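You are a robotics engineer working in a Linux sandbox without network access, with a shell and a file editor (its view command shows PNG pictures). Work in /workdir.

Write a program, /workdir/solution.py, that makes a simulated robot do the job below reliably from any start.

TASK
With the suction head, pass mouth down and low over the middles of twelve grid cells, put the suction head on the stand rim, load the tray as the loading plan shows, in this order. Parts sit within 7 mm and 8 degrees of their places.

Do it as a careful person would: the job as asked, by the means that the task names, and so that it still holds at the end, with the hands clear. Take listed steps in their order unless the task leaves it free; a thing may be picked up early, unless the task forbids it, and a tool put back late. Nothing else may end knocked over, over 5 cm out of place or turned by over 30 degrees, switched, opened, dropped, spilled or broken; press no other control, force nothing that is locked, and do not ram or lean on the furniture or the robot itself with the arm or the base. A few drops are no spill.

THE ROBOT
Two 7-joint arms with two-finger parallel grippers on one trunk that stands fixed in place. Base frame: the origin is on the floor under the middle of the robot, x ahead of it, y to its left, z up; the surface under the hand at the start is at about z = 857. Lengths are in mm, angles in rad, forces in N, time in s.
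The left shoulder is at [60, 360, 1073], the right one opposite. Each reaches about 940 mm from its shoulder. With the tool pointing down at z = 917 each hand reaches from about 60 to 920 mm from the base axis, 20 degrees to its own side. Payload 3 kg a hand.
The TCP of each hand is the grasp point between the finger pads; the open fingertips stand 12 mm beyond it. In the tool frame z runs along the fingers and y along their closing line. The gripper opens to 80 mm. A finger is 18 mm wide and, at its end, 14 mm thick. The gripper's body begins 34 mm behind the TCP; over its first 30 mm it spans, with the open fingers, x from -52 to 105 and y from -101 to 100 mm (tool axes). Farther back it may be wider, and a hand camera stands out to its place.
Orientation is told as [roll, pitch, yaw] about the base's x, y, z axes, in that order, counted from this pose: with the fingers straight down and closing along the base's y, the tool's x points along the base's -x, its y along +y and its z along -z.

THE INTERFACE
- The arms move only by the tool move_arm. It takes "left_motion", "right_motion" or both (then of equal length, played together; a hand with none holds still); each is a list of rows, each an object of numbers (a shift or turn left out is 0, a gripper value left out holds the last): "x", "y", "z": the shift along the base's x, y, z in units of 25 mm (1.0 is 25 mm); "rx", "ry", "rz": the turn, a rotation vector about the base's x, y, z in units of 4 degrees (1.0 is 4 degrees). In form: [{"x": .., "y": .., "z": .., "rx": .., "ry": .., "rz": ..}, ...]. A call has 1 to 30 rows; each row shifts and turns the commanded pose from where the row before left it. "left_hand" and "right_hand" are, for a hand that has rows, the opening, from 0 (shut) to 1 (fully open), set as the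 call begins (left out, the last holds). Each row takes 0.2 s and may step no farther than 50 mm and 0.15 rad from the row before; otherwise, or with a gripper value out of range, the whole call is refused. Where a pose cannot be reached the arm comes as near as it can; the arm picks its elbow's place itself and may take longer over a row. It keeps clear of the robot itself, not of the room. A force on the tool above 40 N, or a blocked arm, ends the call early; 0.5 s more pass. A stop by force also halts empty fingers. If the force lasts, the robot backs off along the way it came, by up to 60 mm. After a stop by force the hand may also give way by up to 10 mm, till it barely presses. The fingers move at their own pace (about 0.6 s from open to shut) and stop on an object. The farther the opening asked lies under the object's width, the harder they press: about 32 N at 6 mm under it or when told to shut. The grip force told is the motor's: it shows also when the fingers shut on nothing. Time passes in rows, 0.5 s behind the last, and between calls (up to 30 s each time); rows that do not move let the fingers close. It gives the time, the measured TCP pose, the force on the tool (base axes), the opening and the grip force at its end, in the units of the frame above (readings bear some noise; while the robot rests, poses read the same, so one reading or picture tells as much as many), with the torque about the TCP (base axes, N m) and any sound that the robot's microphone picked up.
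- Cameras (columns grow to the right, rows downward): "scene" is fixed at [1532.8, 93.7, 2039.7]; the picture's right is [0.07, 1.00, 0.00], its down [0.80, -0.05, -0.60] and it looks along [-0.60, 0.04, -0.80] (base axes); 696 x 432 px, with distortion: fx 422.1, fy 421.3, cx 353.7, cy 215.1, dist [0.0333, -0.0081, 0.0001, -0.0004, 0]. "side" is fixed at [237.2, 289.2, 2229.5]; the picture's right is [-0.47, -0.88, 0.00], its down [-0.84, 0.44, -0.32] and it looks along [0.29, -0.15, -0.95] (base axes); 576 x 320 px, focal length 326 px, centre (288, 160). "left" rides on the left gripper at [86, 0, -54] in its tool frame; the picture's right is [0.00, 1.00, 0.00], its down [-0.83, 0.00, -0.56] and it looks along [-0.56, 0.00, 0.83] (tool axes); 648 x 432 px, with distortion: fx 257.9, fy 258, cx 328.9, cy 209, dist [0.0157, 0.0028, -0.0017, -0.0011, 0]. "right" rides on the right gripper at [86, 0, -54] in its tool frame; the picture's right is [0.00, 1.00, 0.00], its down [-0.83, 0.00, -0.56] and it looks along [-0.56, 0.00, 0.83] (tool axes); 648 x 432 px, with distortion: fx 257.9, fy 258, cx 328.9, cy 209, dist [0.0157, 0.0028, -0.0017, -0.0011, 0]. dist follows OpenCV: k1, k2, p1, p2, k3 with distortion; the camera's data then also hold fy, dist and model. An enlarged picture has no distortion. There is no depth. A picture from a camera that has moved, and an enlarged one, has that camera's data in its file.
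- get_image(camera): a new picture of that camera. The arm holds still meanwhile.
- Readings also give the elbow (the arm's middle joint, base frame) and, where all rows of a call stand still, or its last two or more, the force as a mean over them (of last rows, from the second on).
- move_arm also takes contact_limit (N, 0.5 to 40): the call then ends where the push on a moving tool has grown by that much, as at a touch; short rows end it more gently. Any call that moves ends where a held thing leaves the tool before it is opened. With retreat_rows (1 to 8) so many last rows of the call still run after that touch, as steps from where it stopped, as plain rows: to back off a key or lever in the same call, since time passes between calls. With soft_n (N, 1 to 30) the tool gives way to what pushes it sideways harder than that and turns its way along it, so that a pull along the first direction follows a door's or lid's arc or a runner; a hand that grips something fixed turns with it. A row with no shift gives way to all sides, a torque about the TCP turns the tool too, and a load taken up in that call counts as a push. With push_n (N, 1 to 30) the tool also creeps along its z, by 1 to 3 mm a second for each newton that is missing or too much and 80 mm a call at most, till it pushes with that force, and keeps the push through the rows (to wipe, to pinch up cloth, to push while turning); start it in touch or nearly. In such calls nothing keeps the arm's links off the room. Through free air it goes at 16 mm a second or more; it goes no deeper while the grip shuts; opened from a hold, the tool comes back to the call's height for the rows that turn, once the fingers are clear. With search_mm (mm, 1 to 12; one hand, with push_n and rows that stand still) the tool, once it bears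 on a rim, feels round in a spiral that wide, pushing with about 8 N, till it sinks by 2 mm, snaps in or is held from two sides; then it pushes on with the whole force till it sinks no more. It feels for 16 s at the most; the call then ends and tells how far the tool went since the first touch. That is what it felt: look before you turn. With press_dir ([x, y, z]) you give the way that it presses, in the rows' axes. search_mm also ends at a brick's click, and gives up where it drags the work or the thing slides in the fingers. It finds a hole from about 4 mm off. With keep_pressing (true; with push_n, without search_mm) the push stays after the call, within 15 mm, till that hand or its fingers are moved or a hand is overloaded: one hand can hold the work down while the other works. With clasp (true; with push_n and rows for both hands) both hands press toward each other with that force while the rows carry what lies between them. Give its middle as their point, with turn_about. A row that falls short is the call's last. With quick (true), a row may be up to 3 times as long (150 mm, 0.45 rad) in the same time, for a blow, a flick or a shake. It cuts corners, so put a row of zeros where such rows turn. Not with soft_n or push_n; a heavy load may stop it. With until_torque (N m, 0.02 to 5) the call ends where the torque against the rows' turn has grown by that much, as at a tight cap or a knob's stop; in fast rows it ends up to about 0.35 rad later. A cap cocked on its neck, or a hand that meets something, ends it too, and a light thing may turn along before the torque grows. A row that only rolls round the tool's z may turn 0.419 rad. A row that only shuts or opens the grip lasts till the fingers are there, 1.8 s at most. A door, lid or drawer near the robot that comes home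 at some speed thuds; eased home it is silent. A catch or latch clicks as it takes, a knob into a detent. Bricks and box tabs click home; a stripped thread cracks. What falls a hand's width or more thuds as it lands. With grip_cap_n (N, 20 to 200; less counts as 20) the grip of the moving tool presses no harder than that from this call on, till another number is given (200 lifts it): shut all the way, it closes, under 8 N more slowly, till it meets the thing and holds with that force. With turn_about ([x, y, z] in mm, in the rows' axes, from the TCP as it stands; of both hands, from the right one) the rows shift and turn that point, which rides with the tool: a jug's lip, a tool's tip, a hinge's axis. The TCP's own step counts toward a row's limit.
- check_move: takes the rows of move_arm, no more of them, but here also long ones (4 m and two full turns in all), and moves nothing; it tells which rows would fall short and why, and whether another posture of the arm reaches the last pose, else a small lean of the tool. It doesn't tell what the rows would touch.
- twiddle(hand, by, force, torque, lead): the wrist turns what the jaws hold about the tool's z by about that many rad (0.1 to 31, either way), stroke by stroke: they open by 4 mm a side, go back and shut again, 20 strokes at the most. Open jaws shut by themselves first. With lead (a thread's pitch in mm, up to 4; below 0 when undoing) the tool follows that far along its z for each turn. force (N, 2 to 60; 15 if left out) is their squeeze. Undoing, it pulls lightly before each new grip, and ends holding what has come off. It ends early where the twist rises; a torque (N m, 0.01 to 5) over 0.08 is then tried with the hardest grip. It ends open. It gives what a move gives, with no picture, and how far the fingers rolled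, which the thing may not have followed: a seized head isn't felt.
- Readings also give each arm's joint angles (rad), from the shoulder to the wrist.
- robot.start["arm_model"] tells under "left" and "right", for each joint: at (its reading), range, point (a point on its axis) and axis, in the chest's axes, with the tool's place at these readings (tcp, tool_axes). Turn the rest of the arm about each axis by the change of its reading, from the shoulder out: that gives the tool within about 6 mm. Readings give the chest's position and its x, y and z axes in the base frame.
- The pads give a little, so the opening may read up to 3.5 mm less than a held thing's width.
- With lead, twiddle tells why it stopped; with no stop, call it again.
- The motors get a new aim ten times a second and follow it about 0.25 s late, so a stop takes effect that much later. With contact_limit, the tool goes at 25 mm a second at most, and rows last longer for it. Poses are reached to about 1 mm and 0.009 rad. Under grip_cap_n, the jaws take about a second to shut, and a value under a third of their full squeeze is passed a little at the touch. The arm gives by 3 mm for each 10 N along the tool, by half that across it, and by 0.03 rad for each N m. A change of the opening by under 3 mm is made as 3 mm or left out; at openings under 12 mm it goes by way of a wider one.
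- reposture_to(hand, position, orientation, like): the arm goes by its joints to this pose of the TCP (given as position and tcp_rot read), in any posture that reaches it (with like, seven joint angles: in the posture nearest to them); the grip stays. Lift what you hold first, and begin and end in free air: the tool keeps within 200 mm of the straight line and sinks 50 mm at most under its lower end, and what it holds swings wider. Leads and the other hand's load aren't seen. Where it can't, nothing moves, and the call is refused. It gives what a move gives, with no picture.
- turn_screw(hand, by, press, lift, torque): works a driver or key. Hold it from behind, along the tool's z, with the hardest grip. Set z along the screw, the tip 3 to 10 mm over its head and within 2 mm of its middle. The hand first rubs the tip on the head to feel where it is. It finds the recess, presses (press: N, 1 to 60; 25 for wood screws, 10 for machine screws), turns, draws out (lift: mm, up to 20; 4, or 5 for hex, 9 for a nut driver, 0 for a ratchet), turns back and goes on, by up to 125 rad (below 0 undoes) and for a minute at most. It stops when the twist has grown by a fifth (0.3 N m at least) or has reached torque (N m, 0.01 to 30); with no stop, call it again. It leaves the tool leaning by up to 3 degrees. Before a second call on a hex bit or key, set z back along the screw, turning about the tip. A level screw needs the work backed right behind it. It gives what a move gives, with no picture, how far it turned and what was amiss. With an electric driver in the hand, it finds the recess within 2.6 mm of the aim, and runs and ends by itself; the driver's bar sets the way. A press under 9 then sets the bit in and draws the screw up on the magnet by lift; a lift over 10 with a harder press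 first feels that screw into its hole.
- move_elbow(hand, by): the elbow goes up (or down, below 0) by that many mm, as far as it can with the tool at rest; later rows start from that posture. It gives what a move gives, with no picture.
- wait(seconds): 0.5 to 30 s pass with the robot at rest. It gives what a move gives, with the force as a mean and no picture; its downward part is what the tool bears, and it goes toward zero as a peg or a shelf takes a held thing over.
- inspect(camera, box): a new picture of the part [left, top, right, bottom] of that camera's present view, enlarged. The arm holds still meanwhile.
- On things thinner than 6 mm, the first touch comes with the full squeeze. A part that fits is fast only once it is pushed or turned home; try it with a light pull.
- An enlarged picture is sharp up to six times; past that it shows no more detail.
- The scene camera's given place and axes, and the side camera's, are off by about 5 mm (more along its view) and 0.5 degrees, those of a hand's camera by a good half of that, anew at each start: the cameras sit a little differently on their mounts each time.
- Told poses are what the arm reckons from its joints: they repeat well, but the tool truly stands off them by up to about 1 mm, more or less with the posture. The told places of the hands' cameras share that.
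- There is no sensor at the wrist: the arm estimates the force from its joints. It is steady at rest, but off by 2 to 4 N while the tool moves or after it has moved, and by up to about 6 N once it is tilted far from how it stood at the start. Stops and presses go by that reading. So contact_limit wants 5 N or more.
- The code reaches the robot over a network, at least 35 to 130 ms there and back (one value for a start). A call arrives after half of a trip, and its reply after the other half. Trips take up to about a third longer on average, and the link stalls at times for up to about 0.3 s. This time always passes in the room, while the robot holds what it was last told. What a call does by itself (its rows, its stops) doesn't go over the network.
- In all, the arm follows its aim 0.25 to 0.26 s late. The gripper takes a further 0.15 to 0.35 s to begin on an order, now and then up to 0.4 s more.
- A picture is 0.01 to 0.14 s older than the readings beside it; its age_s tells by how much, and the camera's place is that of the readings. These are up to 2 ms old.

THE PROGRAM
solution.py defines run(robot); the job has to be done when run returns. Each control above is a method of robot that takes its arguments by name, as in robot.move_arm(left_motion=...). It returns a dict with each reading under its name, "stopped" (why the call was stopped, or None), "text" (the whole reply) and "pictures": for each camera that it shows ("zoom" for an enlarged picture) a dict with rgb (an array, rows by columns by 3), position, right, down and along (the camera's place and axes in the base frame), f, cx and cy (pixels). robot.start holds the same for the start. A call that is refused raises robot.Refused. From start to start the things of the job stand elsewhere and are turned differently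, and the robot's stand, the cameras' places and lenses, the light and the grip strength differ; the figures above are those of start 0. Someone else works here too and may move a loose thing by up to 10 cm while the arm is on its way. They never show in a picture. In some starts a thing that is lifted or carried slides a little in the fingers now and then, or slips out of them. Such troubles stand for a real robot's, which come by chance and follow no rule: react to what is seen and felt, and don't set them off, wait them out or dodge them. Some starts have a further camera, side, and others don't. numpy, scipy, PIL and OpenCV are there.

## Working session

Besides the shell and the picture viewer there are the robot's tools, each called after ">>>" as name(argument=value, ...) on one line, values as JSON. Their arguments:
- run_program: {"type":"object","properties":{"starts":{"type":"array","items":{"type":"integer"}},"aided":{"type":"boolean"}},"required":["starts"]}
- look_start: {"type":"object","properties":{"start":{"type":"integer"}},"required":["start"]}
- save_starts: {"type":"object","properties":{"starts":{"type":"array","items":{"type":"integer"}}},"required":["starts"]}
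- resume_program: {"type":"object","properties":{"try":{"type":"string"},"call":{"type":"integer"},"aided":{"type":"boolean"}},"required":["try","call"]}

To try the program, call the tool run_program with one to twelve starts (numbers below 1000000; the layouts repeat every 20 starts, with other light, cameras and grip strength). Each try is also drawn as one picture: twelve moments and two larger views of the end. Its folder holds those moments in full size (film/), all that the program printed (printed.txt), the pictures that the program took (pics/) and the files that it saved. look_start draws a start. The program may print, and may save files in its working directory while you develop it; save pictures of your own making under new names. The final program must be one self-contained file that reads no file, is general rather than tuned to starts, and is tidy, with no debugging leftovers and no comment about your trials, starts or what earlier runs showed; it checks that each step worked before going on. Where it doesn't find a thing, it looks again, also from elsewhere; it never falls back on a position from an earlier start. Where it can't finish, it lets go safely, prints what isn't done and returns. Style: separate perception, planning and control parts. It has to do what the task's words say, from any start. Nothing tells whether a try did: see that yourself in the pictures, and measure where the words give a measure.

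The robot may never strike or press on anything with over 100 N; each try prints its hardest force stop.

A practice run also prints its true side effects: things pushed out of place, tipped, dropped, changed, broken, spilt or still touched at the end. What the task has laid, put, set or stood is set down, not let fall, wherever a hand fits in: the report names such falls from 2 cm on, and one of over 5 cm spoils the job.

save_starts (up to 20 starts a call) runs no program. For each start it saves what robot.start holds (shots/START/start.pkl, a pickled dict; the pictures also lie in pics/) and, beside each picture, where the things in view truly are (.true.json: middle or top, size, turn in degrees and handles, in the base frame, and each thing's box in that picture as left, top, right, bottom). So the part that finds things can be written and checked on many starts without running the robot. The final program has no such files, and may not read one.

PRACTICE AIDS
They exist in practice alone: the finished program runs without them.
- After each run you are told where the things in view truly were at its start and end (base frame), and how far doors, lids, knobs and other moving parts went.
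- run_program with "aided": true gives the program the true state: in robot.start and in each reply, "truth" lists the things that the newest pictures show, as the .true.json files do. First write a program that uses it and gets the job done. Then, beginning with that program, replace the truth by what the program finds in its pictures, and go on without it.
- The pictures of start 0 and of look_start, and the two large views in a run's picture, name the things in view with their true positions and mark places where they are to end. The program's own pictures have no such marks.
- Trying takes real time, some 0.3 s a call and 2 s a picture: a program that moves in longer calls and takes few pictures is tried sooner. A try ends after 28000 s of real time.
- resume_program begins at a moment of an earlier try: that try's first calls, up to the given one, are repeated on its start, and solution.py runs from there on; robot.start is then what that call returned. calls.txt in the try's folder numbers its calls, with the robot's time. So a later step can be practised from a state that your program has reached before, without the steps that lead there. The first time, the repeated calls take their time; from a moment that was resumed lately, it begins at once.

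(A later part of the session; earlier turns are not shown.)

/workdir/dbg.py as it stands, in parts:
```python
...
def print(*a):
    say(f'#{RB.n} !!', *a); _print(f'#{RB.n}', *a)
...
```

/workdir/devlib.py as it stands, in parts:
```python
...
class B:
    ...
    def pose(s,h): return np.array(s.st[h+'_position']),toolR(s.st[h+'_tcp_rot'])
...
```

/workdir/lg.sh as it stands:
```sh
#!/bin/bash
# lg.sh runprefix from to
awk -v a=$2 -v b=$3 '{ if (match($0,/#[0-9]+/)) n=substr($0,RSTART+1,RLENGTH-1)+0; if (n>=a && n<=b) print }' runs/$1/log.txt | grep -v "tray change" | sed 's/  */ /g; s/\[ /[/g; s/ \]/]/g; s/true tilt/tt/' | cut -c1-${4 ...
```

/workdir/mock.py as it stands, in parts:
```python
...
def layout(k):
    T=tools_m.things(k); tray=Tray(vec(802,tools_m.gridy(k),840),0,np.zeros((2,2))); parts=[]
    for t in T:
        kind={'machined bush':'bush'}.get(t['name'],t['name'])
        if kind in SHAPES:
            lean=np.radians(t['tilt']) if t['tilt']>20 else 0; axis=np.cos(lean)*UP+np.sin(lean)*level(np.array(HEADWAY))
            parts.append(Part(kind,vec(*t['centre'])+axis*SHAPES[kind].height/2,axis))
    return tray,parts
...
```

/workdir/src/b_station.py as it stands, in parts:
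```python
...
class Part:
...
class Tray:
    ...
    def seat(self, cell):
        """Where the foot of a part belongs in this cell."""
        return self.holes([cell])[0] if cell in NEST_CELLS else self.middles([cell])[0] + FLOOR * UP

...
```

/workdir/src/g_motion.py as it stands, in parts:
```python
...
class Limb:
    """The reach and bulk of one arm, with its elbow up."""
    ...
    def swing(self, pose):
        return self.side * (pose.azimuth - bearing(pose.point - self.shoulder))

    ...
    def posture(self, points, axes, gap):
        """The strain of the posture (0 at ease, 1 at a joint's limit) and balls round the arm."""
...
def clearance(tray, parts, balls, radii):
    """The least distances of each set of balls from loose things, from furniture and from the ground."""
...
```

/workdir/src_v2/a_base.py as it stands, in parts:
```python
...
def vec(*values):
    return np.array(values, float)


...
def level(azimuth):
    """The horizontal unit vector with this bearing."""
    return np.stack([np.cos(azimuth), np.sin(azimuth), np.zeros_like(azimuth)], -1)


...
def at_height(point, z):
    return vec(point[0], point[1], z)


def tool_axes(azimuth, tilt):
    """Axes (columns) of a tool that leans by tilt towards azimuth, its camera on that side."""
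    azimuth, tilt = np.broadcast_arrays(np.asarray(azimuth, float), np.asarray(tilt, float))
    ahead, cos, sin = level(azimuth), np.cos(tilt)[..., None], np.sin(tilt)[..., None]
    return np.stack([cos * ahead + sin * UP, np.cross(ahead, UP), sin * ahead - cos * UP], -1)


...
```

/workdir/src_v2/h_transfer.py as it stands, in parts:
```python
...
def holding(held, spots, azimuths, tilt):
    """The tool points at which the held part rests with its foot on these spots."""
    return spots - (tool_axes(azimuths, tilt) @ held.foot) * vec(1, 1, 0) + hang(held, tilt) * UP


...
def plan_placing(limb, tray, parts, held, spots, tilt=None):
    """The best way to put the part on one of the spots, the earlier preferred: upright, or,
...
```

>>> run_program(starts=[41,42,45,47,48,51])

```text
start 41: the program ran to its end; ended at 751 s after 334 calls; force stops 0; side effects: none; picture: runs/020_start41/film.png
truly, at the start (base frame, mm): suction head middle [783.0, -247.0, 890.0], turned 8.0 degrees; steel cell grid middle [802.0, 1.0, 817.0], turned -90.0 degrees; stand rim top [850.0, -272.0, 860.0], turned -90.0 degrees; aluminium blank middle [755.0, 575.0, 900.0], turned 71.0 degrees; aluminium blank middle [529.0, 492.0, 903.0], turned 73.0 degrees; aluminium blank middle [858.0, 472.0, 900.0], turned -105.0 degrees; aluminium blank middle [742.0, 362.0, 900.0], turned -64.0 degrees; aluminium blank middle [800.0, 465.0, 900.0], turned 83.0 degrees; aluminium blank middle [820.0, 401.0, 900.0], turned 57.0 degrees; brass blank middle [690.0, 556.0, 900.0], turned -109.0 degrees; brass blank middle [516.0, 583.0, 900.0], turned -121.0 degrees; machined bush middle [423.0, -606.0, 899.0], turned -111.0 degrees; machined bush middle [484.0,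 -621.0, 899.0], turned -71.0 degrees; machined bush middle [745.0, -636.0, 899.0], turned -158.0 degrees; square cover plate middle [522.0, -385.0, 871.0], turned -89.0 degrees; square cover plate middle [515.0, 385.0, 871.0], turned -88.0 degrees
truly, at the end (base frame, mm): suction head middle [850.0, -274.0, 890.0], turned 5.0 degrees; steel cell grid middle [802.0, 1.0, 817.0], turned -90.0 degrees; stand rim top [850.0, -272.0, 860.0], turned -90.0 degrees; aluminium blank middle [703.0, -96.0, 825.0], turned -7.0 degrees; aluminium blank middle [636.0, -96.0, 825.0], turned -44.0 degrees; aluminium blank middle [636.0, -30.0, 825.0], turned 145.0 degrees; aluminium blank middle [772.0, -97.0, 825.0], turned -97.0 degrees; aluminium blank middle [704.0, -31.0, 825.0], turned 46.0 degrees; aluminium blank middle [772.0, -31.0, 825.0], turned -55.0 degrees; brass blank middle [703.0, 32.0, 825.0], turned 173.0 degrees; brass blank middle [637.0, 32.0, 825.0], turned 166.0 degrees; machined bush middle [833.0, -31.0, 824.0], turned 32.0 degrees; machined bush middle [833.0, -96.0, 824.0], turned -23.0 degrees; machined bush middle [901.0, -96.0, 824.0], turned -119.0 degrees; gauge carriage middle [723.0, 718.0, 1031.0], slid to 0.0 (shut 0.0, open 85.0); square cover plate middle [497.0, 483.0, 871.0], turned -80.0 degrees
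truly, parts that move: vent button slides from 0 (shut) to 3 (open) mm: -0 at the start, -0 to -0 on the way, -0 at the end; sliding carrier plate slides from 0 (shut) to 240 (open) mm: 0 at the start, 0 to 0 on the way, 0 at the end; gauge carriage slides from 0 (shut) to 85 (open) mm: 0 at the start, 0 to 0 on the way, 0 at the end; gauge power key slides from 0 (shut) to 2 (open) mm: -0 at the start, -0 to -0 on the way, -0 at the end; gauge plunger slides from 0 (shut) to 25 (open) mm: -0 at the start, -0 to -0 on the way, -0 at the end; abrasive disc turns from 0 (shut) to 360 (open) degrees: 0 at the start, 0 to 0 on the way, 0 at the end
#201 the aluminium blank slipped out
#334 done

start 42: the program ran to its end; ended at 787 s after 345 calls; force stops 0; side effects: none; picture: runs/020_start42/film.png
truly, at the start (base frame, mm): suction head middle [724.0, -238.0, 890.0], turned -65.0 degrees; steel cell grid middle [802.0, 2.0, 817.0], turned -90.0 degrees; stand rim top [850.0, -272.0, 860.0], turned -90.0 degrees; aluminium blank middle [793.0, 341.0, 900.0], turned 46.0 degrees; aluminium blank middle [698.0, 604.0, 900.0], turned -120.0 degrees; aluminium blank middle [808.0, 530.0, 900.0], turned -162.0 degrees; aluminium blank middle [508.0, 464.0, 902.0], turned 140.0 degrees; aluminium blank middle [487.0, 539.0, 903.0], turned 30.0 degrees; aluminium blank middle [611.0, 336.0, 900.0], turned -61.0 degrees; brass blank middle [830.0, 597.0, 900.0], turned 48.0 degrees; brass blank middle [851.0, 456.0, 900.0], turned -91.0 degrees; machined bush middle [413.0, -636.0, 899.0], turned -152.0 degrees; machined bush middle [414.0, -709.0, 899.0], turned -164.0 degrees; machined bush middle [494.0, -601.0, 899.0], turned -75.0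 degrees; vent button middle [724.0, -238.0, 922.0], slid to -0.0 (shut 0.0, open 3.0); square cover plate middle [515.0, 385.0, 871.0], turned -88.0 degrees
truly, at the end (base frame, mm): suction head middle [850.0, -275.0, 890.0], turned -69.0 degrees; steel cell grid middle [802.0, 1.0, 817.0], turned -90.0 degrees; stand rim top [850.0, -272.0, 860.0], turned -90.0 degrees; aluminium blank middle [772.0, -97.0, 825.0], turned 15.0 degrees; aluminium blank middle [635.0, -31.0, 825.0], turned 71.0 degrees; aluminium blank middle [704.0, -31.0, 825.0], turned 108.0 degrees; aluminium blank middle [704.0, -96.0, 825.0], turned -5.0 degrees; aluminium blank middle [637.0, -96.0, 825.0], turned -104.0 degrees; aluminium blank middle [772.0, -31.0, 825.0], turned -100.0 degrees; brass blank middle [637.0, 32.0, 825.0], turned 11.0 degrees; brass blank middle [702.0, 33.0, 825.0], turned -143.0 degrees; machined bush middle [833.0, -96.0, 824.0], turned -14.0 degrees; machined bush middle [833.0, -32.0, 824.0], turned -43.0 degrees; machined bush middle [901.0, -96.0, 824.0], turned 35.0 degrees; square cover plate middle [466.0, 506.0, 871.0], turned -84.0 degrees; gauge carriage middle [723.0, 718.0, 1031.0], slid to 0.0 (shut 0.0, open 85.0)
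truly, parts that move: vent button slides from 0 (shut) to 3 (open) mm: -0 at the start, -0 to -0 on the way, -0 at the end; sliding carrier plate slides from 0 (shut) to 240 (open) mm: 0 at the start, 0 to 0 on the way, 0 at the end; gauge carriage slides from 0 (shut) to 85 (open) mm: 0 at the start, 0 to 0 on the way, 0 at the end; gauge plunger slides from 0 (shut) to 25 (open) mm: -0 at the start, -0 to -0 on the way, -0 at the end; gauge power key slides from 0 (shut) to 2 (open) mm: -0 at the start, -0 to -0 on the way, -0 at the end; abrasive disc turns from 0 (shut) to 360 (open) degrees: 0 at the start, 0 to 0 on the way, 0 at the end
#297 the brass blank slipped out
#345 done

start 45: the program ran to its end; ended at 781 s after 337 calls; force stops 0; side effects: none; picture: runs/020_start45/film.png
truly, at the start (base frame, mm): suction head middle [625.0, -263.0, 890.0], turned 23.0 degrees; steel cell grid middle [802.0, 1.0, 817.0], turned -90.0 degrees; stand rim top [850.0, -272.0, 860.0], turned -90.0 degrees; aluminium blank middle [534.0, 469.0, 903.0], turned 39.0 degrees; aluminium blank middle [492.0, 364.0, 903.0], turned -109.0 degrees; aluminium blank middle [818.0, 471.0, 900.0], turned -151.0 degrees; aluminium blank middle [736.0, 345.0, 900.0], turned 81.0 degrees; aluminium blank middle [586.0, 610.0, 900.0], turned 92.0 degrees; aluminium blank middle [832.0, 570.0, 900.0], turned -163.0 degrees; brass blank middle [836.0, 408.0, 900.0], turned 164.0 degrees; brass blank middle [749.0, 546.0, 900.0], turned 93.0 degrees; machined bush middle [371.0, -668.0, 899.0], turned 35.0 degrees; machined bush middle [451.0, -663.0, 899.0], turned 122.0 degrees; machined bush middle [603.0, -663.0, 902.0], turned -82.0 degrees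; vent button middle [625.0, -263.0, 922.0], slid to -0.0 (shut 0.0, open 3.0); square cover plate middle [489.0, 382.0, 871.0], turned -84.0 degrees
truly, at the end (base frame, mm): suction head middle [850.0, -273.0, 890.0], turned 21.0 degrees; steel cell grid middle [802.0, 1.0, 817.0], turned -90.0 degrees; stand rim top [850.0, -272.0, 860.0], turned -90.0 degrees; aluminium blank middle [704.0, -30.0, 825.0], turned -86.0 degrees; aluminium blank middle [771.0, -31.0, 825.0], turned -132.0 degrees; aluminium blank middle [704.0, -96.0, 825.0], turned 114.0 degrees; aluminium blank middle [771.0, -96.0, 825.0], turned 50.0 degrees; aluminium blank middle [637.0, -31.0, 825.0], turned 26.0 degrees; aluminium blank middle [636.0, -97.0, 825.0], turned 92.0 degrees; brass blank middle [704.0, 31.0, 825.0], turned 116.0 degrees; brass blank middle [637.0, 32.0, 825.0], turned 2.0 degrees; machined bush middle [833.0, -31.0, 824.0], turned -171.0 degrees; machined bush middle [834.0, -97.0, 824.0], turned -130.0 degrees; machined bush middle [901.0, -97.0, 824.0], turned -6.0 degrees; square cover plate middle [507.0, 502.0, 871.0], turned -96.0 degrees; gauge carriage middle [723.0, 718.0, 1031.0], slid to 0.0 (shut 0.0, open 85.0)
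truly, parts that move: vent button slides from 0 (shut) to 3 (open) mm: -0 at the start, -0 to -0 on the way, -0 at the end; sliding carrier plate slides from 0 (shut) to 240 (open) mm: 0 at the start, 0 to 0 on the way, 0 at the end; gauge carriage slides from 0 (shut) to 85 (open) mm: 0 at the start, 0 to 0 on the way, 0 at the end; gauge power key slides from 0 (shut) to 2 (open) mm: -0 at the start, -0 to -0 on the way, -0 at the end; gauge plunger slides from 0 (shut) to 25 (open) mm: -0 at the start, -0 to -0 on the way, -0 at the end; abrasive disc turns from 0 (shut) to 360 (open) degrees: 0 at the start, 0 to 0 on the way, 0 at the end
#58 the suction head is not where it was
#336 done

start 47: the program ran to its end; ended at 1394 s after 562 calls; force stops 0; side effects: none; picture: runs/020_start47/film.png
truly, at the start (base frame, mm): suction head middle [675.0, -248.0, 890.0], turned -43.0 degrees; steel cell grid middle [802.0, 2.0, 817.0], turned -90.0 degrees; stand rim top [850.0, -272.0, 860.0], turned -90.0 degrees; aluminium blank middle [656.0, 360.0, 900.0], turned -129.0 degrees; aluminium blank middle [868.0, 454.0, 900.0], turned -59.0 degrees; aluminium blank middle [479.0, 341.0, 902.0], turned 143.0 degrees; aluminium blank middle [810.0, 406.0, 900.0], turned 91.0 degrees; aluminium blank middle [814.0, 540.0, 900.0], turned 13.0 degrees; aluminium blank middle [810.0, 464.0, 900.0], turned 179.0 degrees; brass blank middle [752.0, 601.0, 900.0], turned -25.0 degrees; brass blank middle [616.0, 595.0, 900.0], turned 126.0 degrees; machined bush middle [438.0, -634.0, 899.0], turned -103.0 degrees; machined bush middle [354.0, -695.0, 899.0], turned -62.0 degrees; machined bush middle [728.0, -649.0, 899.0], turned -131.0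 degrees; square cover plate middle [516.0, 382.0, 871.0], turned -92.0 degrees; vent button middle [675.0, -248.0, 922.0], slid to -0.0 (shut 0.0, open 3.0)
truly, at the end (base frame, mm): suction head middle [850.0, -278.0, 890.0], turned -27.0 degrees; steel cell grid middle [801.0, -2.0, 817.0], turned -90.0 degrees; stand rim top [850.0, -272.0, 860.0], turned -90.0 degrees; aluminium blank middle [771.0, -97.0, 825.0], turned -162.0 degrees; aluminium blank middle [636.0, -98.0, 825.0], turned -158.0 degrees; aluminium blank middle [704.0, -97.0, 825.0], turned 106.0 degrees; aluminium blank middle [772.0, -32.0, 825.0], turned -21.0 degrees; aluminium blank middle [636.0, -33.0, 825.0], turned -60.0 degrees; aluminium blank middle [705.0, -32.0, 825.0], turned 122.0 degrees; brass blank middle [636.0, 28.0, 825.0], turned -56.0 degrees; brass blank middle [703.0, 29.0, 825.0], turned 2.0 degrees; machined bush middle [833.0, -96.0, 824.0], turned 27.0 degrees; machined bush middle [834.0, -32.0, 824.0], turned 89.0 degrees; machined bush middle [901.0, -96.0, 824.0], turned -86.0 degrees; gauge carriage middle [723.0, 718.0, 1031.0], slid to 0.0 (shut 0.0, open 85.0); square cover plate middle [524.0, -490.0, 871.0], turned -94.0 degrees
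truly, parts that move: vent button slides from 0 (shut) to 3 (open) mm: -0 at the start, -0 to -0 on the way, -0 at the end; sliding carrier plate slides from 0 (shut) to 240 (open) mm: 0 at the start, 0 to 0 on the way, 0 at the end; gauge carriage slides from 0 (shut) to 85 (open) mm: 0 at the start, 0 to 0 on the way, 0 at the end; gauge power key slides from 0 (shut) to 2 (open) mm: -0 at the start, -0 to -0 on the way, -0 at the end; gauge plunger slides from 0 (shut) to 25 (open) mm: -0 at the start, -0 to -0 on the way, -0 at the end; abrasive disc turns from 0 (shut) to 360 (open) degrees: 0 at the start, 0 to 0 on the way, 0 at the end; press lever turns from 0 (shut) to 70 (open) degrees: -0 at the start, -0 to -0 on the way, -0 at the end
#61 the suction head slipped out
#243 the aluminium blank is not where it was
#317 no clear way for the brass blank
#343 the brass blank is not where it was
#561 done

start 48: the program ran to its end; ended at 762 s after 329 calls; force stops 0; side effects: none; picture: runs/020_start48/film.png
truly, at the start (base frame, mm): suction head middle [805.0, -251.0, 890.0], turned -44.0 degrees; steel cell grid middle [802.0, 2.0, 817.0], turned -90.0 degrees; stand rim top [850.0, -272.0, 860.0], turned -90.0 degrees; aluminium blank middle [784.0, 588.0, 900.0], turned -156.0 degrees; aluminium blank middle [584.0, 576.0, 900.0], turned 176.0 degrees; aluminium blank middle [780.0, 480.0, 900.0], turned 22.0 degrees; aluminium blank middle [846.0, 474.0, 900.0], turned -158.0 degrees; aluminium blank middle [810.0, 406.0, 900.0], turned 129.0 degrees; aluminium blank middle [843.0, 583.0, 900.0], turned -101.0 degrees; brass blank middle [693.0, 343.0, 900.0], turned -100.0 degrees; brass blank middle [706.0,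 558.0, 900.0], turned -28.0 degrees; machined bush middle [432.0, -678.0, 899.0], turned -93.0 degrees; machined bush middle [375.0, -645.0, 899.0], turned 79.0 degrees; machined bush middle [625.0, -657.0, 902.0], turned -102.0 degrees; square cover plate middle [515.0, 385.0, 871.0], turned -88.0 degrees; vent button middle [805.0, -251.0, 922.0], slid to -0.0 (shut 0.0, open 3.0)
truly, at the end (base frame, mm): suction head middle [851.0, -274.0, 890.0], turned -46.0 degrees; steel cell grid middle [802.0, 2.0, 817.0], turned -90.0 degrees; aluminium blank middle [636.0, -96.0, 825.0], turned 115.0 degrees; aluminium blank middle [704.0, -32.0, 825.0], turned 95.0 degrees; aluminium blank middle [703.0, -97.0, 825.0], turned -23.0 degrees; aluminium blank middle [772.0, -31.0, 825.0], turned 148.0 degrees; aluminium blank middle [771.0, -97.0, 825.0], turned 93.0 degrees; aluminium blank middle [636.0, -32.0, 825.0], turned -123.0 degrees; brass blank middle [704.0, 31.0, 825.0], turned -143.0 degrees; brass blank middle [637.0, 33.0, 825.0], turned -109.0 degrees; machined bush middle [833.0, -97.0, 824.0], turned 8.0 degrees; machined bush middle [833.0, -32.0, 824.0], turned -92.0 degrees; machined bush middle [901.0, -97.0, 824.0], turned -17.0 degrees; gauge carriage middle [723.0, 718.0, 1031.0], slid to 0.0 (shut 0.0, open 85.0); square cover plate middle [524.0, -490.0, 871.0], turned -94.0 degrees; square cover plate middle [517.0, 485.0, 871.0], turned -93.0 degrees
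truly, parts that move: vent button slides from 0 (shut) to 3 (open) mm: -0 at the start, -0 to -0 on the way, -0 at the end; sliding carrier plate slides from 0 (shut) to 240 (open) mm: 0 at the start, 0 to 0 on the way, 0 at the end; gauge carriage slides from 0 (shut) to 85 (open) mm: 0 at the start, 0 to 0 on the way, 0 at the end; gauge power key slides from 0 (shut) to 2 (open) mm: -0 at the start, -0 to -0 on the way, -0 at the end; gauge plunger slides from 0 (shut) to 25 (open) mm: -0 at the start, -0 to -0 on the way, -0 at the end; abrasive disc turns from 0 (shut) to 360 (open) degrees: 0 at the start, 0 to 0 on the way, 0 at the end
#148 the bush slipped out
#329 done

start 51: the program ran to its end; ended at 705 s after 315 calls; force stops 0; side effects: none; picture: runs/020_start51/film.png
truly, at the start (base frame, mm): suction head middle [604.0, -246.0, 890.0], turned -132.0 degrees; steel cell grid middle [802.0, 1.0, 817.0], turned -90.0 degrees; stand rim top [850.0, -272.0, 860.0], turned -90.0 degrees; aluminium blank middle [597.0, 340.0, 900.0], turned 67.0 degrees; aluminium blank middle [556.0, 568.0, 900.0], turned 138.0 degrees; aluminium blank middle [754.0, 335.0, 900.0], turned -29.0 degrees; aluminium blank middle [817.0, 561.0, 900.0], turned 126.0 degrees; aluminium blank middle [466.0, 475.0, 903.0], turned -11.0 degrees; aluminium blank middle [846.0, 433.0, 900.0], turned -23.0 degrees; brass blank middle [685.0, 581.0, 900.0], turned 77.0 degrees; brass blank middle [757.0, 562.0, 900.0], turned -96.0 degrees; machined bush middle [595.0, -655.0, 902.0], turned -155.0 degrees; machined bush middle [713.0, -652.0, 899.0], turned -48.0 degrees; machined bush middle [413.0, -633.0, 899.0], turned -144.0 degrees; vent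 button middle [604.0, -246.0, 922.0], slid to -0.0 (shut 0.0, open 3.0); square cover plate middle [515.0, 385.0, 871.0], turned -88.0 degrees
truly, at the end (base frame, mm): suction head middle [850.0, -274.0, 890.0], turned -138.0 degrees; steel cell grid middle [802.0, 1.0, 817.0], turned -90.0 degrees; stand rim top [850.0, -272.0, 860.0], turned -90.0 degrees; aluminium blank middle [772.0, -32.0, 825.0], turned 29.0 degrees; aluminium blank middle [636.0, -97.0, 825.0], turned 77.0 degrees; aluminium blank middle [771.0, -97.0, 825.0], turned -60.0 degrees; aluminium blank middle [637.0, -31.0, 825.0], turned 20.0 degrees; aluminium blank middle [704.0, -32.0, 825.0], turned -173.0 degrees; aluminium blank middle [704.0, -96.0, 825.0], turned -64.0 degrees; brass blank middle [638.0, 31.0, 825.0], turned -92.0 degrees; brass blank middle [704.0, 30.0, 825.0], turned -180.0 degrees; machined bush middle [834.0, -96.0, 824.0], turned -78.0 degrees; machined bush middle [901.0, -97.0, 824.0], turned 17.0 degrees; machined bush middle [834.0, -32.0, 824.0], turned 3.0 degrees; square cover plate middle [466.0, 482.0, 871.0], turned -94.0 degrees; gauge carriage middle [723.0, 718.0, 1031.0], slid to 0.0 (shut 0.0, open 85.0)
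truly, parts that move: vent button slides from 0 (shut) to 3 (open) mm: -0 at the start, -0 to -0 on the way, -0 at the end; sliding carrier plate slides from 0 (shut) to 240 (open) mm: 0 at the start, 0 to 0 on the way, 0 at the end; gauge carriage slides from 0 (shut) to 85 (open) mm: 0 at the start, 0 to 0 on the way, 0 at the end; gauge power key slides from 0 (shut) to 2 (open) mm: -0 at the start, -0 to -0 on the way, -0 at the end; abrasive disc turns from 0 (shut) to 360 (open) degrees: 0 at the start, 0 to 0 on the way, 0 at the end; gauge plunger slides from 0 (shut) to 25 (open) mm: -0 at the start, -0 to -0 on the way, -0 at the end
#315 done
```

```bash
cd /workdir; cat runs/020_start47/printed.txt; grep -v "tray change\| hold \| review " runs/020_start47/log.txt | cut -c1-210 | sed -n 1,140p
```

```text
#61 the suction head slipped out
#243 the aluminium blank is not where it was
#317 no clear way for the brass blank
#343 the brass blank is not where it was
#561 done
#7 cal left [ 0.8  0.4 -0.2  0.4  0.8 -0. ] tray [802.6  -0.2 840.3   0.9   0.2   1.3  -0.7   1.3]
plan 01br 02al 03al 11br 12al 13al 22al 23al 32bu 33bu 43bu
#24 find brass [-440  130  290  700] lean 0.00: brass top[617.3 595.1 929.1] lean 0 s0.61; alumi top[657.2 360.6 929.4] lean 0 s0.56; brass top[753.3 601.8 929.2] lean 0 s0.55; alumi top[478.2 337.4 930.9] lean
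#32 cal right [-0.6 -5.7 -1.   0.4 -0.7  1.9] tray [803.9  -2.1 840.9  -0.1   0.3   1.4  -0.5   1.4]
#44 find bush [-540   10 -820 -540] lean 0.00: ringe top[ 612.3 -721.2  929.7] lean 0 s0.50; bush top[ 439.4 -636.3  926.2] lean 0 s0.45; bush top[ 355.5 -697.2  926.1] lean 0 s0.44; bush top[ 728.9 -650.6  926
#52 find sucti [-270  130 -330 -110] lean 0.00: sucti top[ 677.2 -249.4  919.1] lean 0 s0.58
  #61 STOP stopped in row 10 (right hand): the held thing left the tool; the commanded pose is now the measured one
#61 !! the suction head slipped out
#71 find sucti [-290.  -40. -222.   28.] lean 0.00: sucti top[ 632.5 -108.8  863.8] lean 0 s0.48
  #75 remeasure sucti top[ 632.3 -108.9  863.9] lean 0 s0.56 
  #75 EXAMINE sucti top[ 632.3 -108.9  863.9] lean 0 s0.56 
  #116 SET at [ 851.1 -279.   860.4] tilt 0.41
  #124 released off[ 0.3 -0.2 -0.2] lean 0 
  #132 INSERT (4, 3) seat[100.  -92.9 -45. ]
  #142 released off[-0.1  0.5  0. ] lean 0 
  #151 INSERT (3, 3) seat[ 32.5 -92.9 -45. ]
  #161 released off[-0.3  0.3  0.1] lean 0 
  #170 INSERT (3, 2) seat[ 32.5 -27.7 -45. ]
  #180 released off[0.3 0.1 0.1] lean 0 
  #189 INSERT (2, 3) seat[-31.1 -95.5 -45. ]
  #198 released off[-0.  -0.1 -0. ] lean 0 
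  #206 INSERT (2, 2) seat[-29.5 -28.1 -45. ]
  #216 released off[ 1.  -0.3 -0. ] lean 0 
  #219 untwist right from [ 0.5  1.   0.8  0.9 -1.   0.7 -2.8]
      to [ 0.5  1.   0.8  0.9 -1.   0.7 -2.8] off 1
  #227 INSERT (1, 3) seat[-95.9 -92.7 -45. ]
  #236 released off[-0.   0.7  0.1] lean 0 
  #242 refind failed alumi top[810.7 464.2 929.3] lean 0 s-0.07
#243 !! the aluminium blank is not where it was
#252 find alumi [-115.  135.  344.  594.] lean 0.00: alumi top[870.  522.6 929.1] lean 0 s0.56
  #260 INSERT (1, 1) seat[-98.8  32.2 -45. ]
  #270 released off[1.2 0.9 0.1] lean 1 
  #278 INSERT (0, 3) seat[-164.3  -93.4  -45. ]
  #288 released off[ 0.4 -1.2 -0.1] lean 0 
  #296 INSERT (0, 2) seat[-164.3  -28.1  -45. ]
  #306 released off[-0.1 -0.9 -0.1] lean 0 
  #308 untwist left from [ 0.9  0.  -0.8  2.  -0.1  1.  -2.2]
      to [ 0.2  0.  -0.1  2.  -0.2  1.  -2.2] off 0
  #317 INSERT (0, 1) seat[-164.6   32.2  -45. ]
#317 !! no clear way for the brass blank
  #317 SET at [415.7  -4.4 870. ] tilt 0.89
  #319 STOP stopped in row 15 (left hand): the held thing left the tool; the commanded pose is now the measured one
  #327 INSERT (1, 2) seat[-96.9 -28.  -45. ]
  #337 released off[ 1.3  0.2 -0.1] lean 0 
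  #338 untwist left from [-0.2  0.1  0.4  1.8 -0.3  1.2 -1.4]
      to [ 0.3  0.1 -0.2  1.8 -0.2  1.2 -1.4] off 1
  #342 refind failed brass top[753.1 601.5 928.5] lean 0 s-0.06
#343 !! the brass blank is not where it was
#352 find brass [-171.   79.  480.  730.] lean 0.00: 
#352 find brass [-171.   79.  480.  730.] lean 1.57: 
#352 find brass [-171.   79.  480.  730.] lean 0.50: 
#352 find brass [-171.   79.  480.  730.] lean 1.00: 
#360 find brass [-281.  189.  370.  840.] lean 0.00: 
#360 find brass [-281.  189.  370.  840.] lean 1.57: alumi top[542.9 425.8 900.5] lean 92 s0.23
#360 find brass [-281.  189.  370.  840.] lean 0.50: 
#360 find brass [-281.  189.  370.  840.] lean 1.00: alumi top[541.6 360.6 906.6] lean 63 s0.20
  #364 untwist left from [ 1.3  0.2 -1.2  1.9 -0.   1.1 -1.9]
      to [ 0.3  0.1 -0.2  1.9 -0.2  1.1 -1.8] off 0
  #367 remeasure alumi top[531.7 427.4 904.3] lean 80 s0.05 
  #367 EXAMINE alumi top[531.7 427.4 904.3] lean 80 s0.05 
  #371 remeasure alumi top[529.7 360.1 903.5] lean 61 s0.12 
  #371 EXAMINE alumi top[529.7 360.1 903.5] lean 61 s0.12 
  #377 untwist left from [ 1.  -0.  -0.9  2.  -0.   0.9 -3.1]
      to [ 1.  -0.  -0.9  2.  -0.   0.9 -3.1] off 1
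  #381 untwist left from [ 1.   0.  -0.9  2.  -0.   0.9 -3.1]
      to [ 1.  -0.  -0.9  2.   0.   0.9 -3.1] off 1
  #384 untwist left from [ 0.9 -0.  -0.8  2.  -0.   0.9 -3.1]
      to [ 0.9 -0.  -0.8  2.   0.   0.9 -3.1] off 1
  #388 untwist left from [ 0.8 -0.  -0.7  2.  -0.   0.9 -3.1]
      to [ 0.8 -0.  -0.7  2.  -0.   0.9 -3.1] off 1
  #399 untwist left from [ 0.9  0.  -0.8  2.  -0.1  1.  -2.6]
      to [ 0.9  0.  -0.8  2.  -0.1  0.9 -2.6] off 0
#402 find brass [-446.  260.  205.  900.] lean 0.00: 
#402 find brass [-446.  260.  205.  900.] lean 1.57: alumi top[489.  240.1 885.6] lean 91 s0.22
#402 find brass [-446.  260.  205.  900.] lean 0.50: 
#402 find brass [-446.  260.  205.  900.] lean 1.00: alumi top[508.1 176.2 894.4] lean 74 s0.20
  #403 untwist left from [ 1.1  0.3 -0.8  1.7  0.   1.3 -1.5]
      to [ 0.8  0.3 -0.4  1.6 -0.1  1.3 -1.4] off 0
  #408 remeasure alumi top[488.8 241.4 894.5] lean 97 s0.13 
  #408 EXAMINE alumi top[488.8 241.4 894.5] lean 97 s0.13 
  #412 remeasure alumi top[507.  179.7 894.1] lean 82 s0.07 
  #412 EXAMINE alumi top[507.  179.7 894.1] lean 82 s0.07 
#424 find brass [-440  130  290  700] lean 0.00: 
#424 find brass [-440  130  290  700] lean 1.57: 
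#424 find brass [-440  130  290  700] lean 0.50: 
#424 find brass [-440  130  290  700] lean 1.00: 
  #426 untwist right from [-1.1  0.4  1.5  1.9 -0.5  1.  -2.8]
      to [ 0.   0.1  0.2  2.  -0.   0.9 -3.1] off 1
  #436 remeasure brass top[704.7  27.7 854.4] lean 0 s0.63 
  #436 remeasure alumi top[772.9 -98.3 854.5] lean 0 s0.56 
  #436 remeasure alumi top[706.  -98.  854.6] lean 0 s0.50 
  #436 remeasure alumi top[773.7 -33.6 854.3] lean 0 s0.51 
  #436 remeasure alumi top[637.7 -34.4 854.4] lean 0 s0.53 
  #436 remeasure alumi top[638.3 -99.7 854.9] lean 8 s0.48 
  #436 remeasure bush top[834.7 -97.7 851.9] lean 0 s0.48 
  #436 remeasure bush top[835.5 -33.1 851. ] lean 0 s0.45 
  #436 remeasure bush top[902.7 -97.9 851.5] lean 0 s0.49 
  #436 remeasure sucti top[ 851.3 -279.   919.9] lean 0 s0.59 
  #436 remeasure alumi top[706.5 -33.2 854.4] lean 0 s0.55 
  #443 untwist left from [ 1.7 -0.5 -1.5  2.  -0.6  1.1 -2.7]
      to [ 0.2 -0.  -0.1  2.  -0.   0.9 -3.1] off 0
#452 find brass [-440  130  290  700] lean 0.00: alumi top[869.9 352.7 930.7] lean 14 s0.23
#452 find brass [-440  130  290  700] lean 1.57: 
#452 find brass [-440  130  290  700] lean 0.50: 
#452 find brass [-440  130  290  700] lean 1.00: 
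  #456 remeasure alumi top[868.7 353.4 926.8] lean 27 s-0.06 
  #456 EXAMINE alumi top[868.7 353.4 926.8] lean 27 s-0.06 
#480 find brass [-550  240  180  810] lean 0.00: 
#480 find brass [-550  240  180  810] lean 1.57: 
#480 find brass [-550  240  180  810] lean 0.50: 
#480 find brass [-550  240  180  810] lean 1.00: 
  #490 untwist left from [ 1.2  0.  -1.1  2.  -0.1  0.9 -2.8]
      to [ 1.2  0.  -1.1  2.  -0.1  0.9 -2.8] off 0
  #494 untwist left from [ 1.5 -0.  -1.4  2.  -0.   0.9 -3.1]
      to [ 1.4 -0.  -1.3  2.  -0.   0.9 -3.1] off 1
  #497 untwist left from [ 1.4 -0.  -1.3  2.  -0.   0.9 -3.1]
      to [ 1.4 -0.  -1.3  2.  -0.   0.9 -3.1] off 0
  #508 untwist left from [ 1.2 -0.  -1.1  2.  -0.   0.9 -3.1]
      to [ 1.2 -0.  -1.1  2.  -0.   0.9 -3.1] off 0
  #512 untwist left from [ 1.2 -0.  -1.1  2.  -0.1  0.9 -2.9]
      to [ 1.2 -0.  -1.1  2.  -0.1  0.9 -2.9] off 1
  #515 untwist left from [ 1.2 -0.  -1.1  2.  -0.1  0.9 -2.9]
      to [ 1.2 -0.  -1.1  2.  -0.1  0.9 -2.9] off 1
  #519 untwist left from [ 0.9 -0.  -0.8  2.   0.   0.9 -3.1]
      to [ 0.9 -0.  -0.8  2.   0.   0.9 -3.1] off 1
  #522 untwist left from [ 0.8  0.  -0.7  2.   0.   0.9 -3.1]
      to [ 0.8  0.  -0.7  2.   0.   0.9 -3.1] off 0
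#533 find brass [-560  260   10  900] lean 0.00: brass top[401.2  64.7 929.3] lean 0 s0.68
  #542 INSERT (0, 1) seat[-164.6   32.2  -45. ]
  #551 released off[-0.  -0.2  0. ] lean 1 
  #560 remeasure brass top[704.6  27.6 854.4] lean 0 s0.62 
  #560 remeasure alumi top[772.8 -98.2 854.5] lean 0 s0.55 
  #560 remeasure alumi top[705.9 -97.9 854.6] lean 0 s0.50 
  #560 remeasure alumi top[773.6 -33.5 854.3] lean 0 s0.52 
  #560 remeasure alumi top[637.7 -34.2 854.2] lean 0 s0.52 
  #560 remeasure alumi top[638.2 -99.8 854.9] lean 9 s0.48 
  #560 remeasure bush top[834.5 -97.6 851.7] lean 0 s0.48 
  #560 remeasure bush top[835.3 -33.  851.2] lean 0 s0.46 
  #560 remeasure bush top[902.5 -97.7 851.3] lean 0 s0.51 
  #560 remeasure sucti top[ 851.1 -278.9  919.7] lean 0 s0.61 
```

View /workdir/runs/020_start47/film.png

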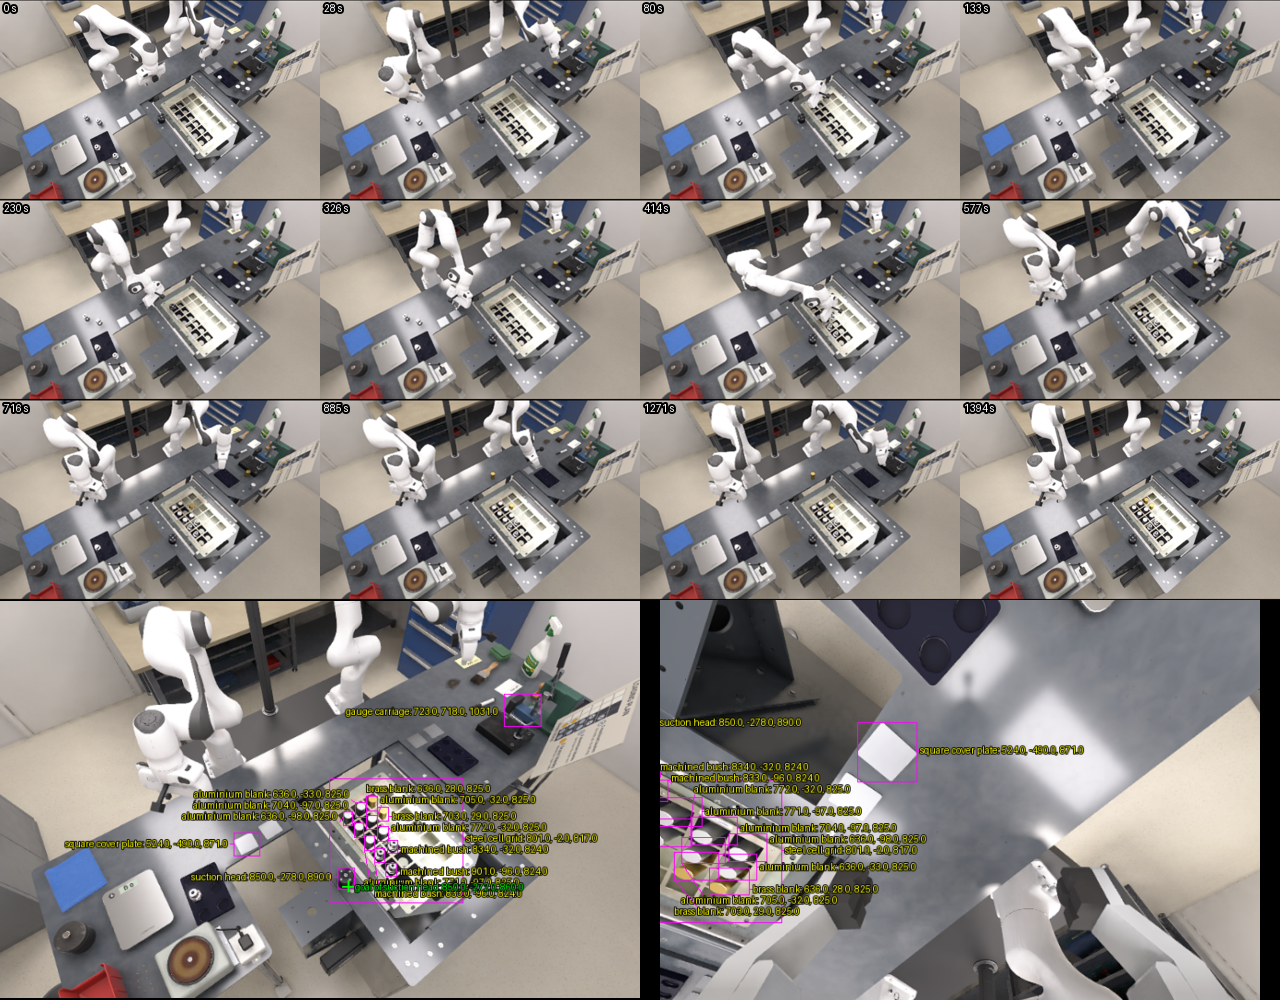

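```bash
cd /workdir && ./lg.sh 020_start47 306 320 220; cat mock.py; grep -c untwist runs/020_start*/log.txt; tail -qn1 runs/020_start*/log.txt
```

```text
 #306 released off[-0.1 -0.9 -0.1] lean 0 
#306 t703 PICK left brass top[753.3 601.8 929.2] lean 0 tilt 0.90 swing 0.8 hold 0.90 cost 6.7
 #308 untwist left from [0.9 0. -0.8 2. -0.1 1. -2.2]
 to [0.2 0. -0.1 2. -0.2 1. -2.2] off 0
 #312 review brass top[753.3 601.1 929.] lean 0 
 #314 review brass top[753.1 601.5 928.5] lean 0 
 #317 hold 0.89 side -0.0 top[3.1 0.1 2.4] s0.50 gap 34.6 foot[-45.2 604.8 53.5] lean 0 q3 -0.4 
 #317 INSERT (0, 1) seat[-164.6 32.2 -45.]
#317 !! no clear way for the brass blank
 #317 SET at [415.7 -4.4 870.] tilt 0.89
 #319 STOP stopped in row 15 (left hand): the held thing left the tool; the commanded pose is now the measured one
#319 t738 PICK left alumi top[870. 522.6 929.1] lean 0 tilt 0.80 swing 0.0 hold 0.80 cost 3.9
"""Planning-only run of the job with perfect perception."""
from dev import *
for f in ('src/i_arm.py','src/j_job.py'): exec(compile(open(f).read(),f,'exec'))
PLAN={(0,1):'brass blank',(1,1):'brass blank',**{(r,c):'aluminium blank' for r in range(3) for c in (2,3)},(3,2):'bush',(3,3):'bush',(4,3):'bush'}
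class FakeRobot:
    class Refused(Exception): pass
class FakeArm(Arm):
    def __init__(s,name,tray):
        s.name=name; side=1 if name=='left' else -1; s.limb=Limb(side,vec(60,360*side,1073)); s.tray=tray; s.held=None; s.gap=80
        p=s.limb.shoulder+vec(390,side*240,110); s.pose=Pose(p,s.limb.azimuth(p,0.3),0.15)
    axes=property(lambda s:s.pose.axes); twisted=False
    def follow(s,path,step=0,**k):
        p=np.array(path[-1]); s.pose=Pose(p[:3],p[4],p[3])
        if s.held:
            f=s.held.in_room(s.pose.point,s.axes); l=s.tray.local(f.middle)
            if not inside(l,GRID_AREA): s.pose.point[2]+=max(0,s.tray.centre[2]+ground(l)-f.bottom) if f.lean<0.3 else 0
        return True
    def open_to(s,g): s.gap=g; s.held=None
    def shut(s): s.gap=s.width
    def look(s): return None
class Mock(Job):
    def __init__(s,tray,parts,verbose=False):
        s.robot=FakeRobot; s.tray=tray; s.parts=parts; s.arms=[FakeArm(n,tray) for n in ('left','right')]; s.parked=set(); s.failed_grips=[]
        s.plan=dict(PLAN); s.swept=s.head_rests=False; s.loaded={}; s.notes=[]; s.picks=0
    def survey(s): pass
    def audit(s): pass
    def find_missing(s,x): pass
    def review(s,*a): pass
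    def check_hold(s,arm): pass
    def check_tray(s,*a): pass
    def forget(s,part): s.notes.append('FORGET')
    def pick(s,arm,part,grip):
        arm.width=part.shape.grip_width; s.picks+=1
        s.notes.append(f'{arm.name[0].upper()}{part.kind[:2]}{hold_of(grip.held):.2f}/{grip.cost:.0f}'); super().pick(arm,part,grip)
    def release(s,arm,part,spot):
        resting=arm.held.in_room(arm.pose.point,arm.axes)
        part.move_to(Part(part.kind,spot+part.shape.height*UP,UP) if resting.lean<0.3 else resting)
        arm.open_to(release_gap(part)); arm.go(arm.pose.shifted(65*UP))
def layout(k):
    T=tools_m.things(k); tray=Tray(vec(802,tools_m.gridy(k),840),0,np.zeros((2,2))); parts=[]
    for t in T:
        kind={'machined bush':'bush'}.get(t['name'],t['name'])
        if kind in SHAPES:
            lean=np.radians(t['tilt']) if t['tilt']>20 else 0; axis=np.cos(lean)*UP+np.sin(lean)*level(np.array(HEADWAY))
            parts.append(Part(kind,vec(*t['centre'])+axis*SHAPES[kind].height/2,axis))
    return tray,parts
HEADWAY=0.0
def play(tray,parts):
    global print
    m=Mock(tray,parts); P=__builtins__['print'] if isinstance(__builtins__,dict) else __builtins__.print
    print=lambda *a:m.notes.append('['+' '.join(map(str,a))+']') if not m.notes or str(a[0]) not in m.notes[-1] else None
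    try: m.work()
    except Trouble as t: m.notes.append('STOP '+str(t))
    print=P
    return m
if __name__=='__main__':
    for k in map(int,sys.argv[1:]):
        t0=time.time(); m=play(*layout(k)); print(k,len(m.parts),'OK' if not m.undone() else m.undone(),' '.join(m.notes)[:500],f'{time.time()-t0:.0f}s',flush=True)
runs/020_start41/log.txt:2
runs/020_start42/log.txt:3
runs/020_start45/log.txt:3
runs/020_start47/log.txt:20
runs/020_start48/log.txt:1
runs/020_start51/log.txt:1
end t751 calls 334 cpu 181end t787 calls 345 cpu 192end t781 calls 336 cpu 207end t1394 calls 561 cpu 2555end t762 calls 329 cpu 181end t705 calls 315 cpu 169
```

```bash
cd /workdir && cat > t42.py <<'E'
from mock import *
tray,parts=layout(7)
limb=Limb(1,vec(60,360,1073))
for hold in (0.5,0.7,0.8,0.85,0.89,0.92):
    held=Part('brass blank',vec(3.1,0,2.4),vec(np.sin(hold),0,-np.cos(hold)))
    for cell in ((0,1),(0,2),(0,3),(1,1)):
        pl=plan_placing(limb,tray,[],held,tray.seat(cell)[None]); az=pl.pose.azimuth
        out=[]
        for short in (0,25,50):
            spot=tray.seat(cell)-short*level(az); p=holding(held,spot,az,hold)
            for z in (19,60,72,100):
                q=at_height(p,tray.centre[2]+z); ax=tool_axes(az,hold)
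                st,balls,radii=limb.posture(q,ax,35); c=clearance(tray,[],balls,radii)
                out.append(f'{st:.2f}/{c[2]:.0f}')
        print(hold,cell,round(float(pl.cost),1),round(float(limb.swing(pl.pose)),1),' '.join(out))
E
python t42.py
```

```text
0.5 (0, 1) 0.0 0.0 0.14/4 0.00/45 0.00/57 0.00/85 0.23/4 0.07/45 0.02/57 0.00/85 0.31/4 0.14/45 0.09/57 0.00/85
0.5 (0, 2) 0.0 0.0 0.02/4 0.00/45 0.00/57 0.00/85 0.11/4 0.00/45 0.00/57 0.00/85 0.20/4 0.05/45 0.00/57 0.00/85
0.5 (0, 3) 0.0 0.0 0.00/4 0.00/45 0.00/57 0.00/85 0.00/4 0.00/45 0.00/57 0.00/85 0.06/4 0.00/45 0.00/57 0.00/85
0.5 (1, 1) 0.0 0.0 0.00/4 0.00/45 0.00/57 0.00/85 0.02/4 0.00/45 0.00/57 0.00/85 0.11/4 0.00/45 0.00/57 0.00/85
0.7 (0, 1) 0.3 0.8 0.04/4 0.00/45 0.00/57 0.00/85 0.05/4 0.00/45 0.00/57 0.00/85 0.05/4 0.00/45 0.00/57 0.00/85
0.7 (0, 2) 0.3 0.7 0.09/4 0.00/45 0.00/57 0.00/85 0.12/4 0.00/45 0.00/57 0.00/85 0.15/4 0.01/45 0.00/57 0.00/85
0.7 (0, 3) 0.3 0.6 0.08/4 0.00/45 0.00/57 0.00/85 0.14/4 0.02/45 0.00/57 0.00/85 0.19/4 0.06/45 0.02/57 0.00/85
0.7 (1, 1) 0.3 0.7 0.00/4 0.00/45 0.00/57 0.00/85 0.03/4 0.00/45 0.00/57 0.00/85 0.06/4 0.00/45 0.00/57 0.00/85
0.8 (0, 1) 0.5 1.3 0.00/3 0.00/44 0.00/56 0.00/84 0.00/4 0.00/45 0.00/57 0.00/85 0.00/4 0.00/45 0.00/57 0.00/85
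0.8 (0, 2) 0.5 1.3 0.00/2 0.00/43 0.00/55 0.00/83 0.00/4 0.00/45 0.00/57 0.00/85 0.00/4 0.00/45 0.00/57 0.00/85
0.8 (0, 3) 0.5 1.3 0.00/2 0.00/43 0.00/55 0.00/83 0.00/4 0.00/45 0.00/57 0.00/85 0.00/4 0.00/45 0.00/57 0.00/85
0.8 (1, 1) 0.3 0.8 0.05/4 0.00/45 0.00/57 0.00/85 0.06/-0 0.00/41 0.00/53 0.00/81 0.07/-2 0.00/39 0.00/51 0.00/79
0.85 (0, 1) 0.6 1.5 0.00/4 0.00/45 0.00/57 0.00/85 0.00/4 0.00/45 0.00/57 0.00/85 0.00/4 0.00/45 0.00/57 0.00/85
0.85 (0, 2) 0.6 1.5 0.00/4 0.00/45 0.00/57 0.00/85 0.00/4 0.00/45 0.00/57 0.00/85 0.00/4 0.00/45 0.00/57 0.00/85
0.85 (0, 3) 0.6 1.5 0.00/4 0.00/45 0.00/57 0.00/85 0.02/4 0.00/45 0.00/57 0.00/85 0.11/3 0.07/44 0.06/56 0.07/84
0.85 (1, 1) 0.4 0.9 0.00/4 0.00/45 0.00/57 0.00/85 0.00/-8 0.00/33 0.00/45 0.00/73 0.00/-15 0.00/26 0.00/38 0.00/66
0.89 (0, 1) 0.6 1.6 0.00/4 0.00/45 0.00/57 0.00/85 0.00/4 0.00/45 0.00/57 0.00/85 0.00/4 0.00/45 0.00/57 0.00/85
0.89 (0, 2) 0.6 1.6 0.00/4 0.00/45 0.00/57 0.00/85 0.00/4 0.00/45 0.00/57 0.00/85 0.00/4 0.00/45 0.00/57 0.00/85
0.89 (0, 3) 0.7 1.6 0.27/4 0.23/45 0.23/57 0.23/85 0.40/4 0.36/45 0.36/57 0.37/85 0.54/-1 0.50/40 0.50/52 0.51/80
0.89 (1, 1) 0.4 0.9 0.02/4 0.00/45 0.00/57 0.00/85 0.01/-18 0.00/23 0.00/35 0.00/63 0.00/-24 0.00/17 0.00/29 0.00/57
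0.92 (0, 1) 0.6 1.6 0.00/3 0.00/44 0.00/56 0.00/84 0.00/3 0.00/44 0.00/56 0.00/84 0.00/3 0.00/44 0.00/56 0.00/84
0.92 (0, 2) 0.6 1.6 0.00/1 0.00/42 0.00/54 0.00/82 0.00/3 0.00/44 0.00/56 0.00/84 0.00/5 0.00/46 0.00/58 0.00/86
0.92 (0, 3) 0.8 1.6 0.30/0 0.26/41 0.26/53 0.26/81 0.43/3 0.39/44 0.39/56 0.40/84 0.57/-3 0.54/38 0.54/50 0.54/78
0.92 (1, 1) 0.4 1.0 0.00/3 0.00/44 0.00/56 0.00/84 0.00/-19 0.00/22 0.00/34 0.00/62 0.00/-31 0.00/10 0.00/22 0.00/50
```

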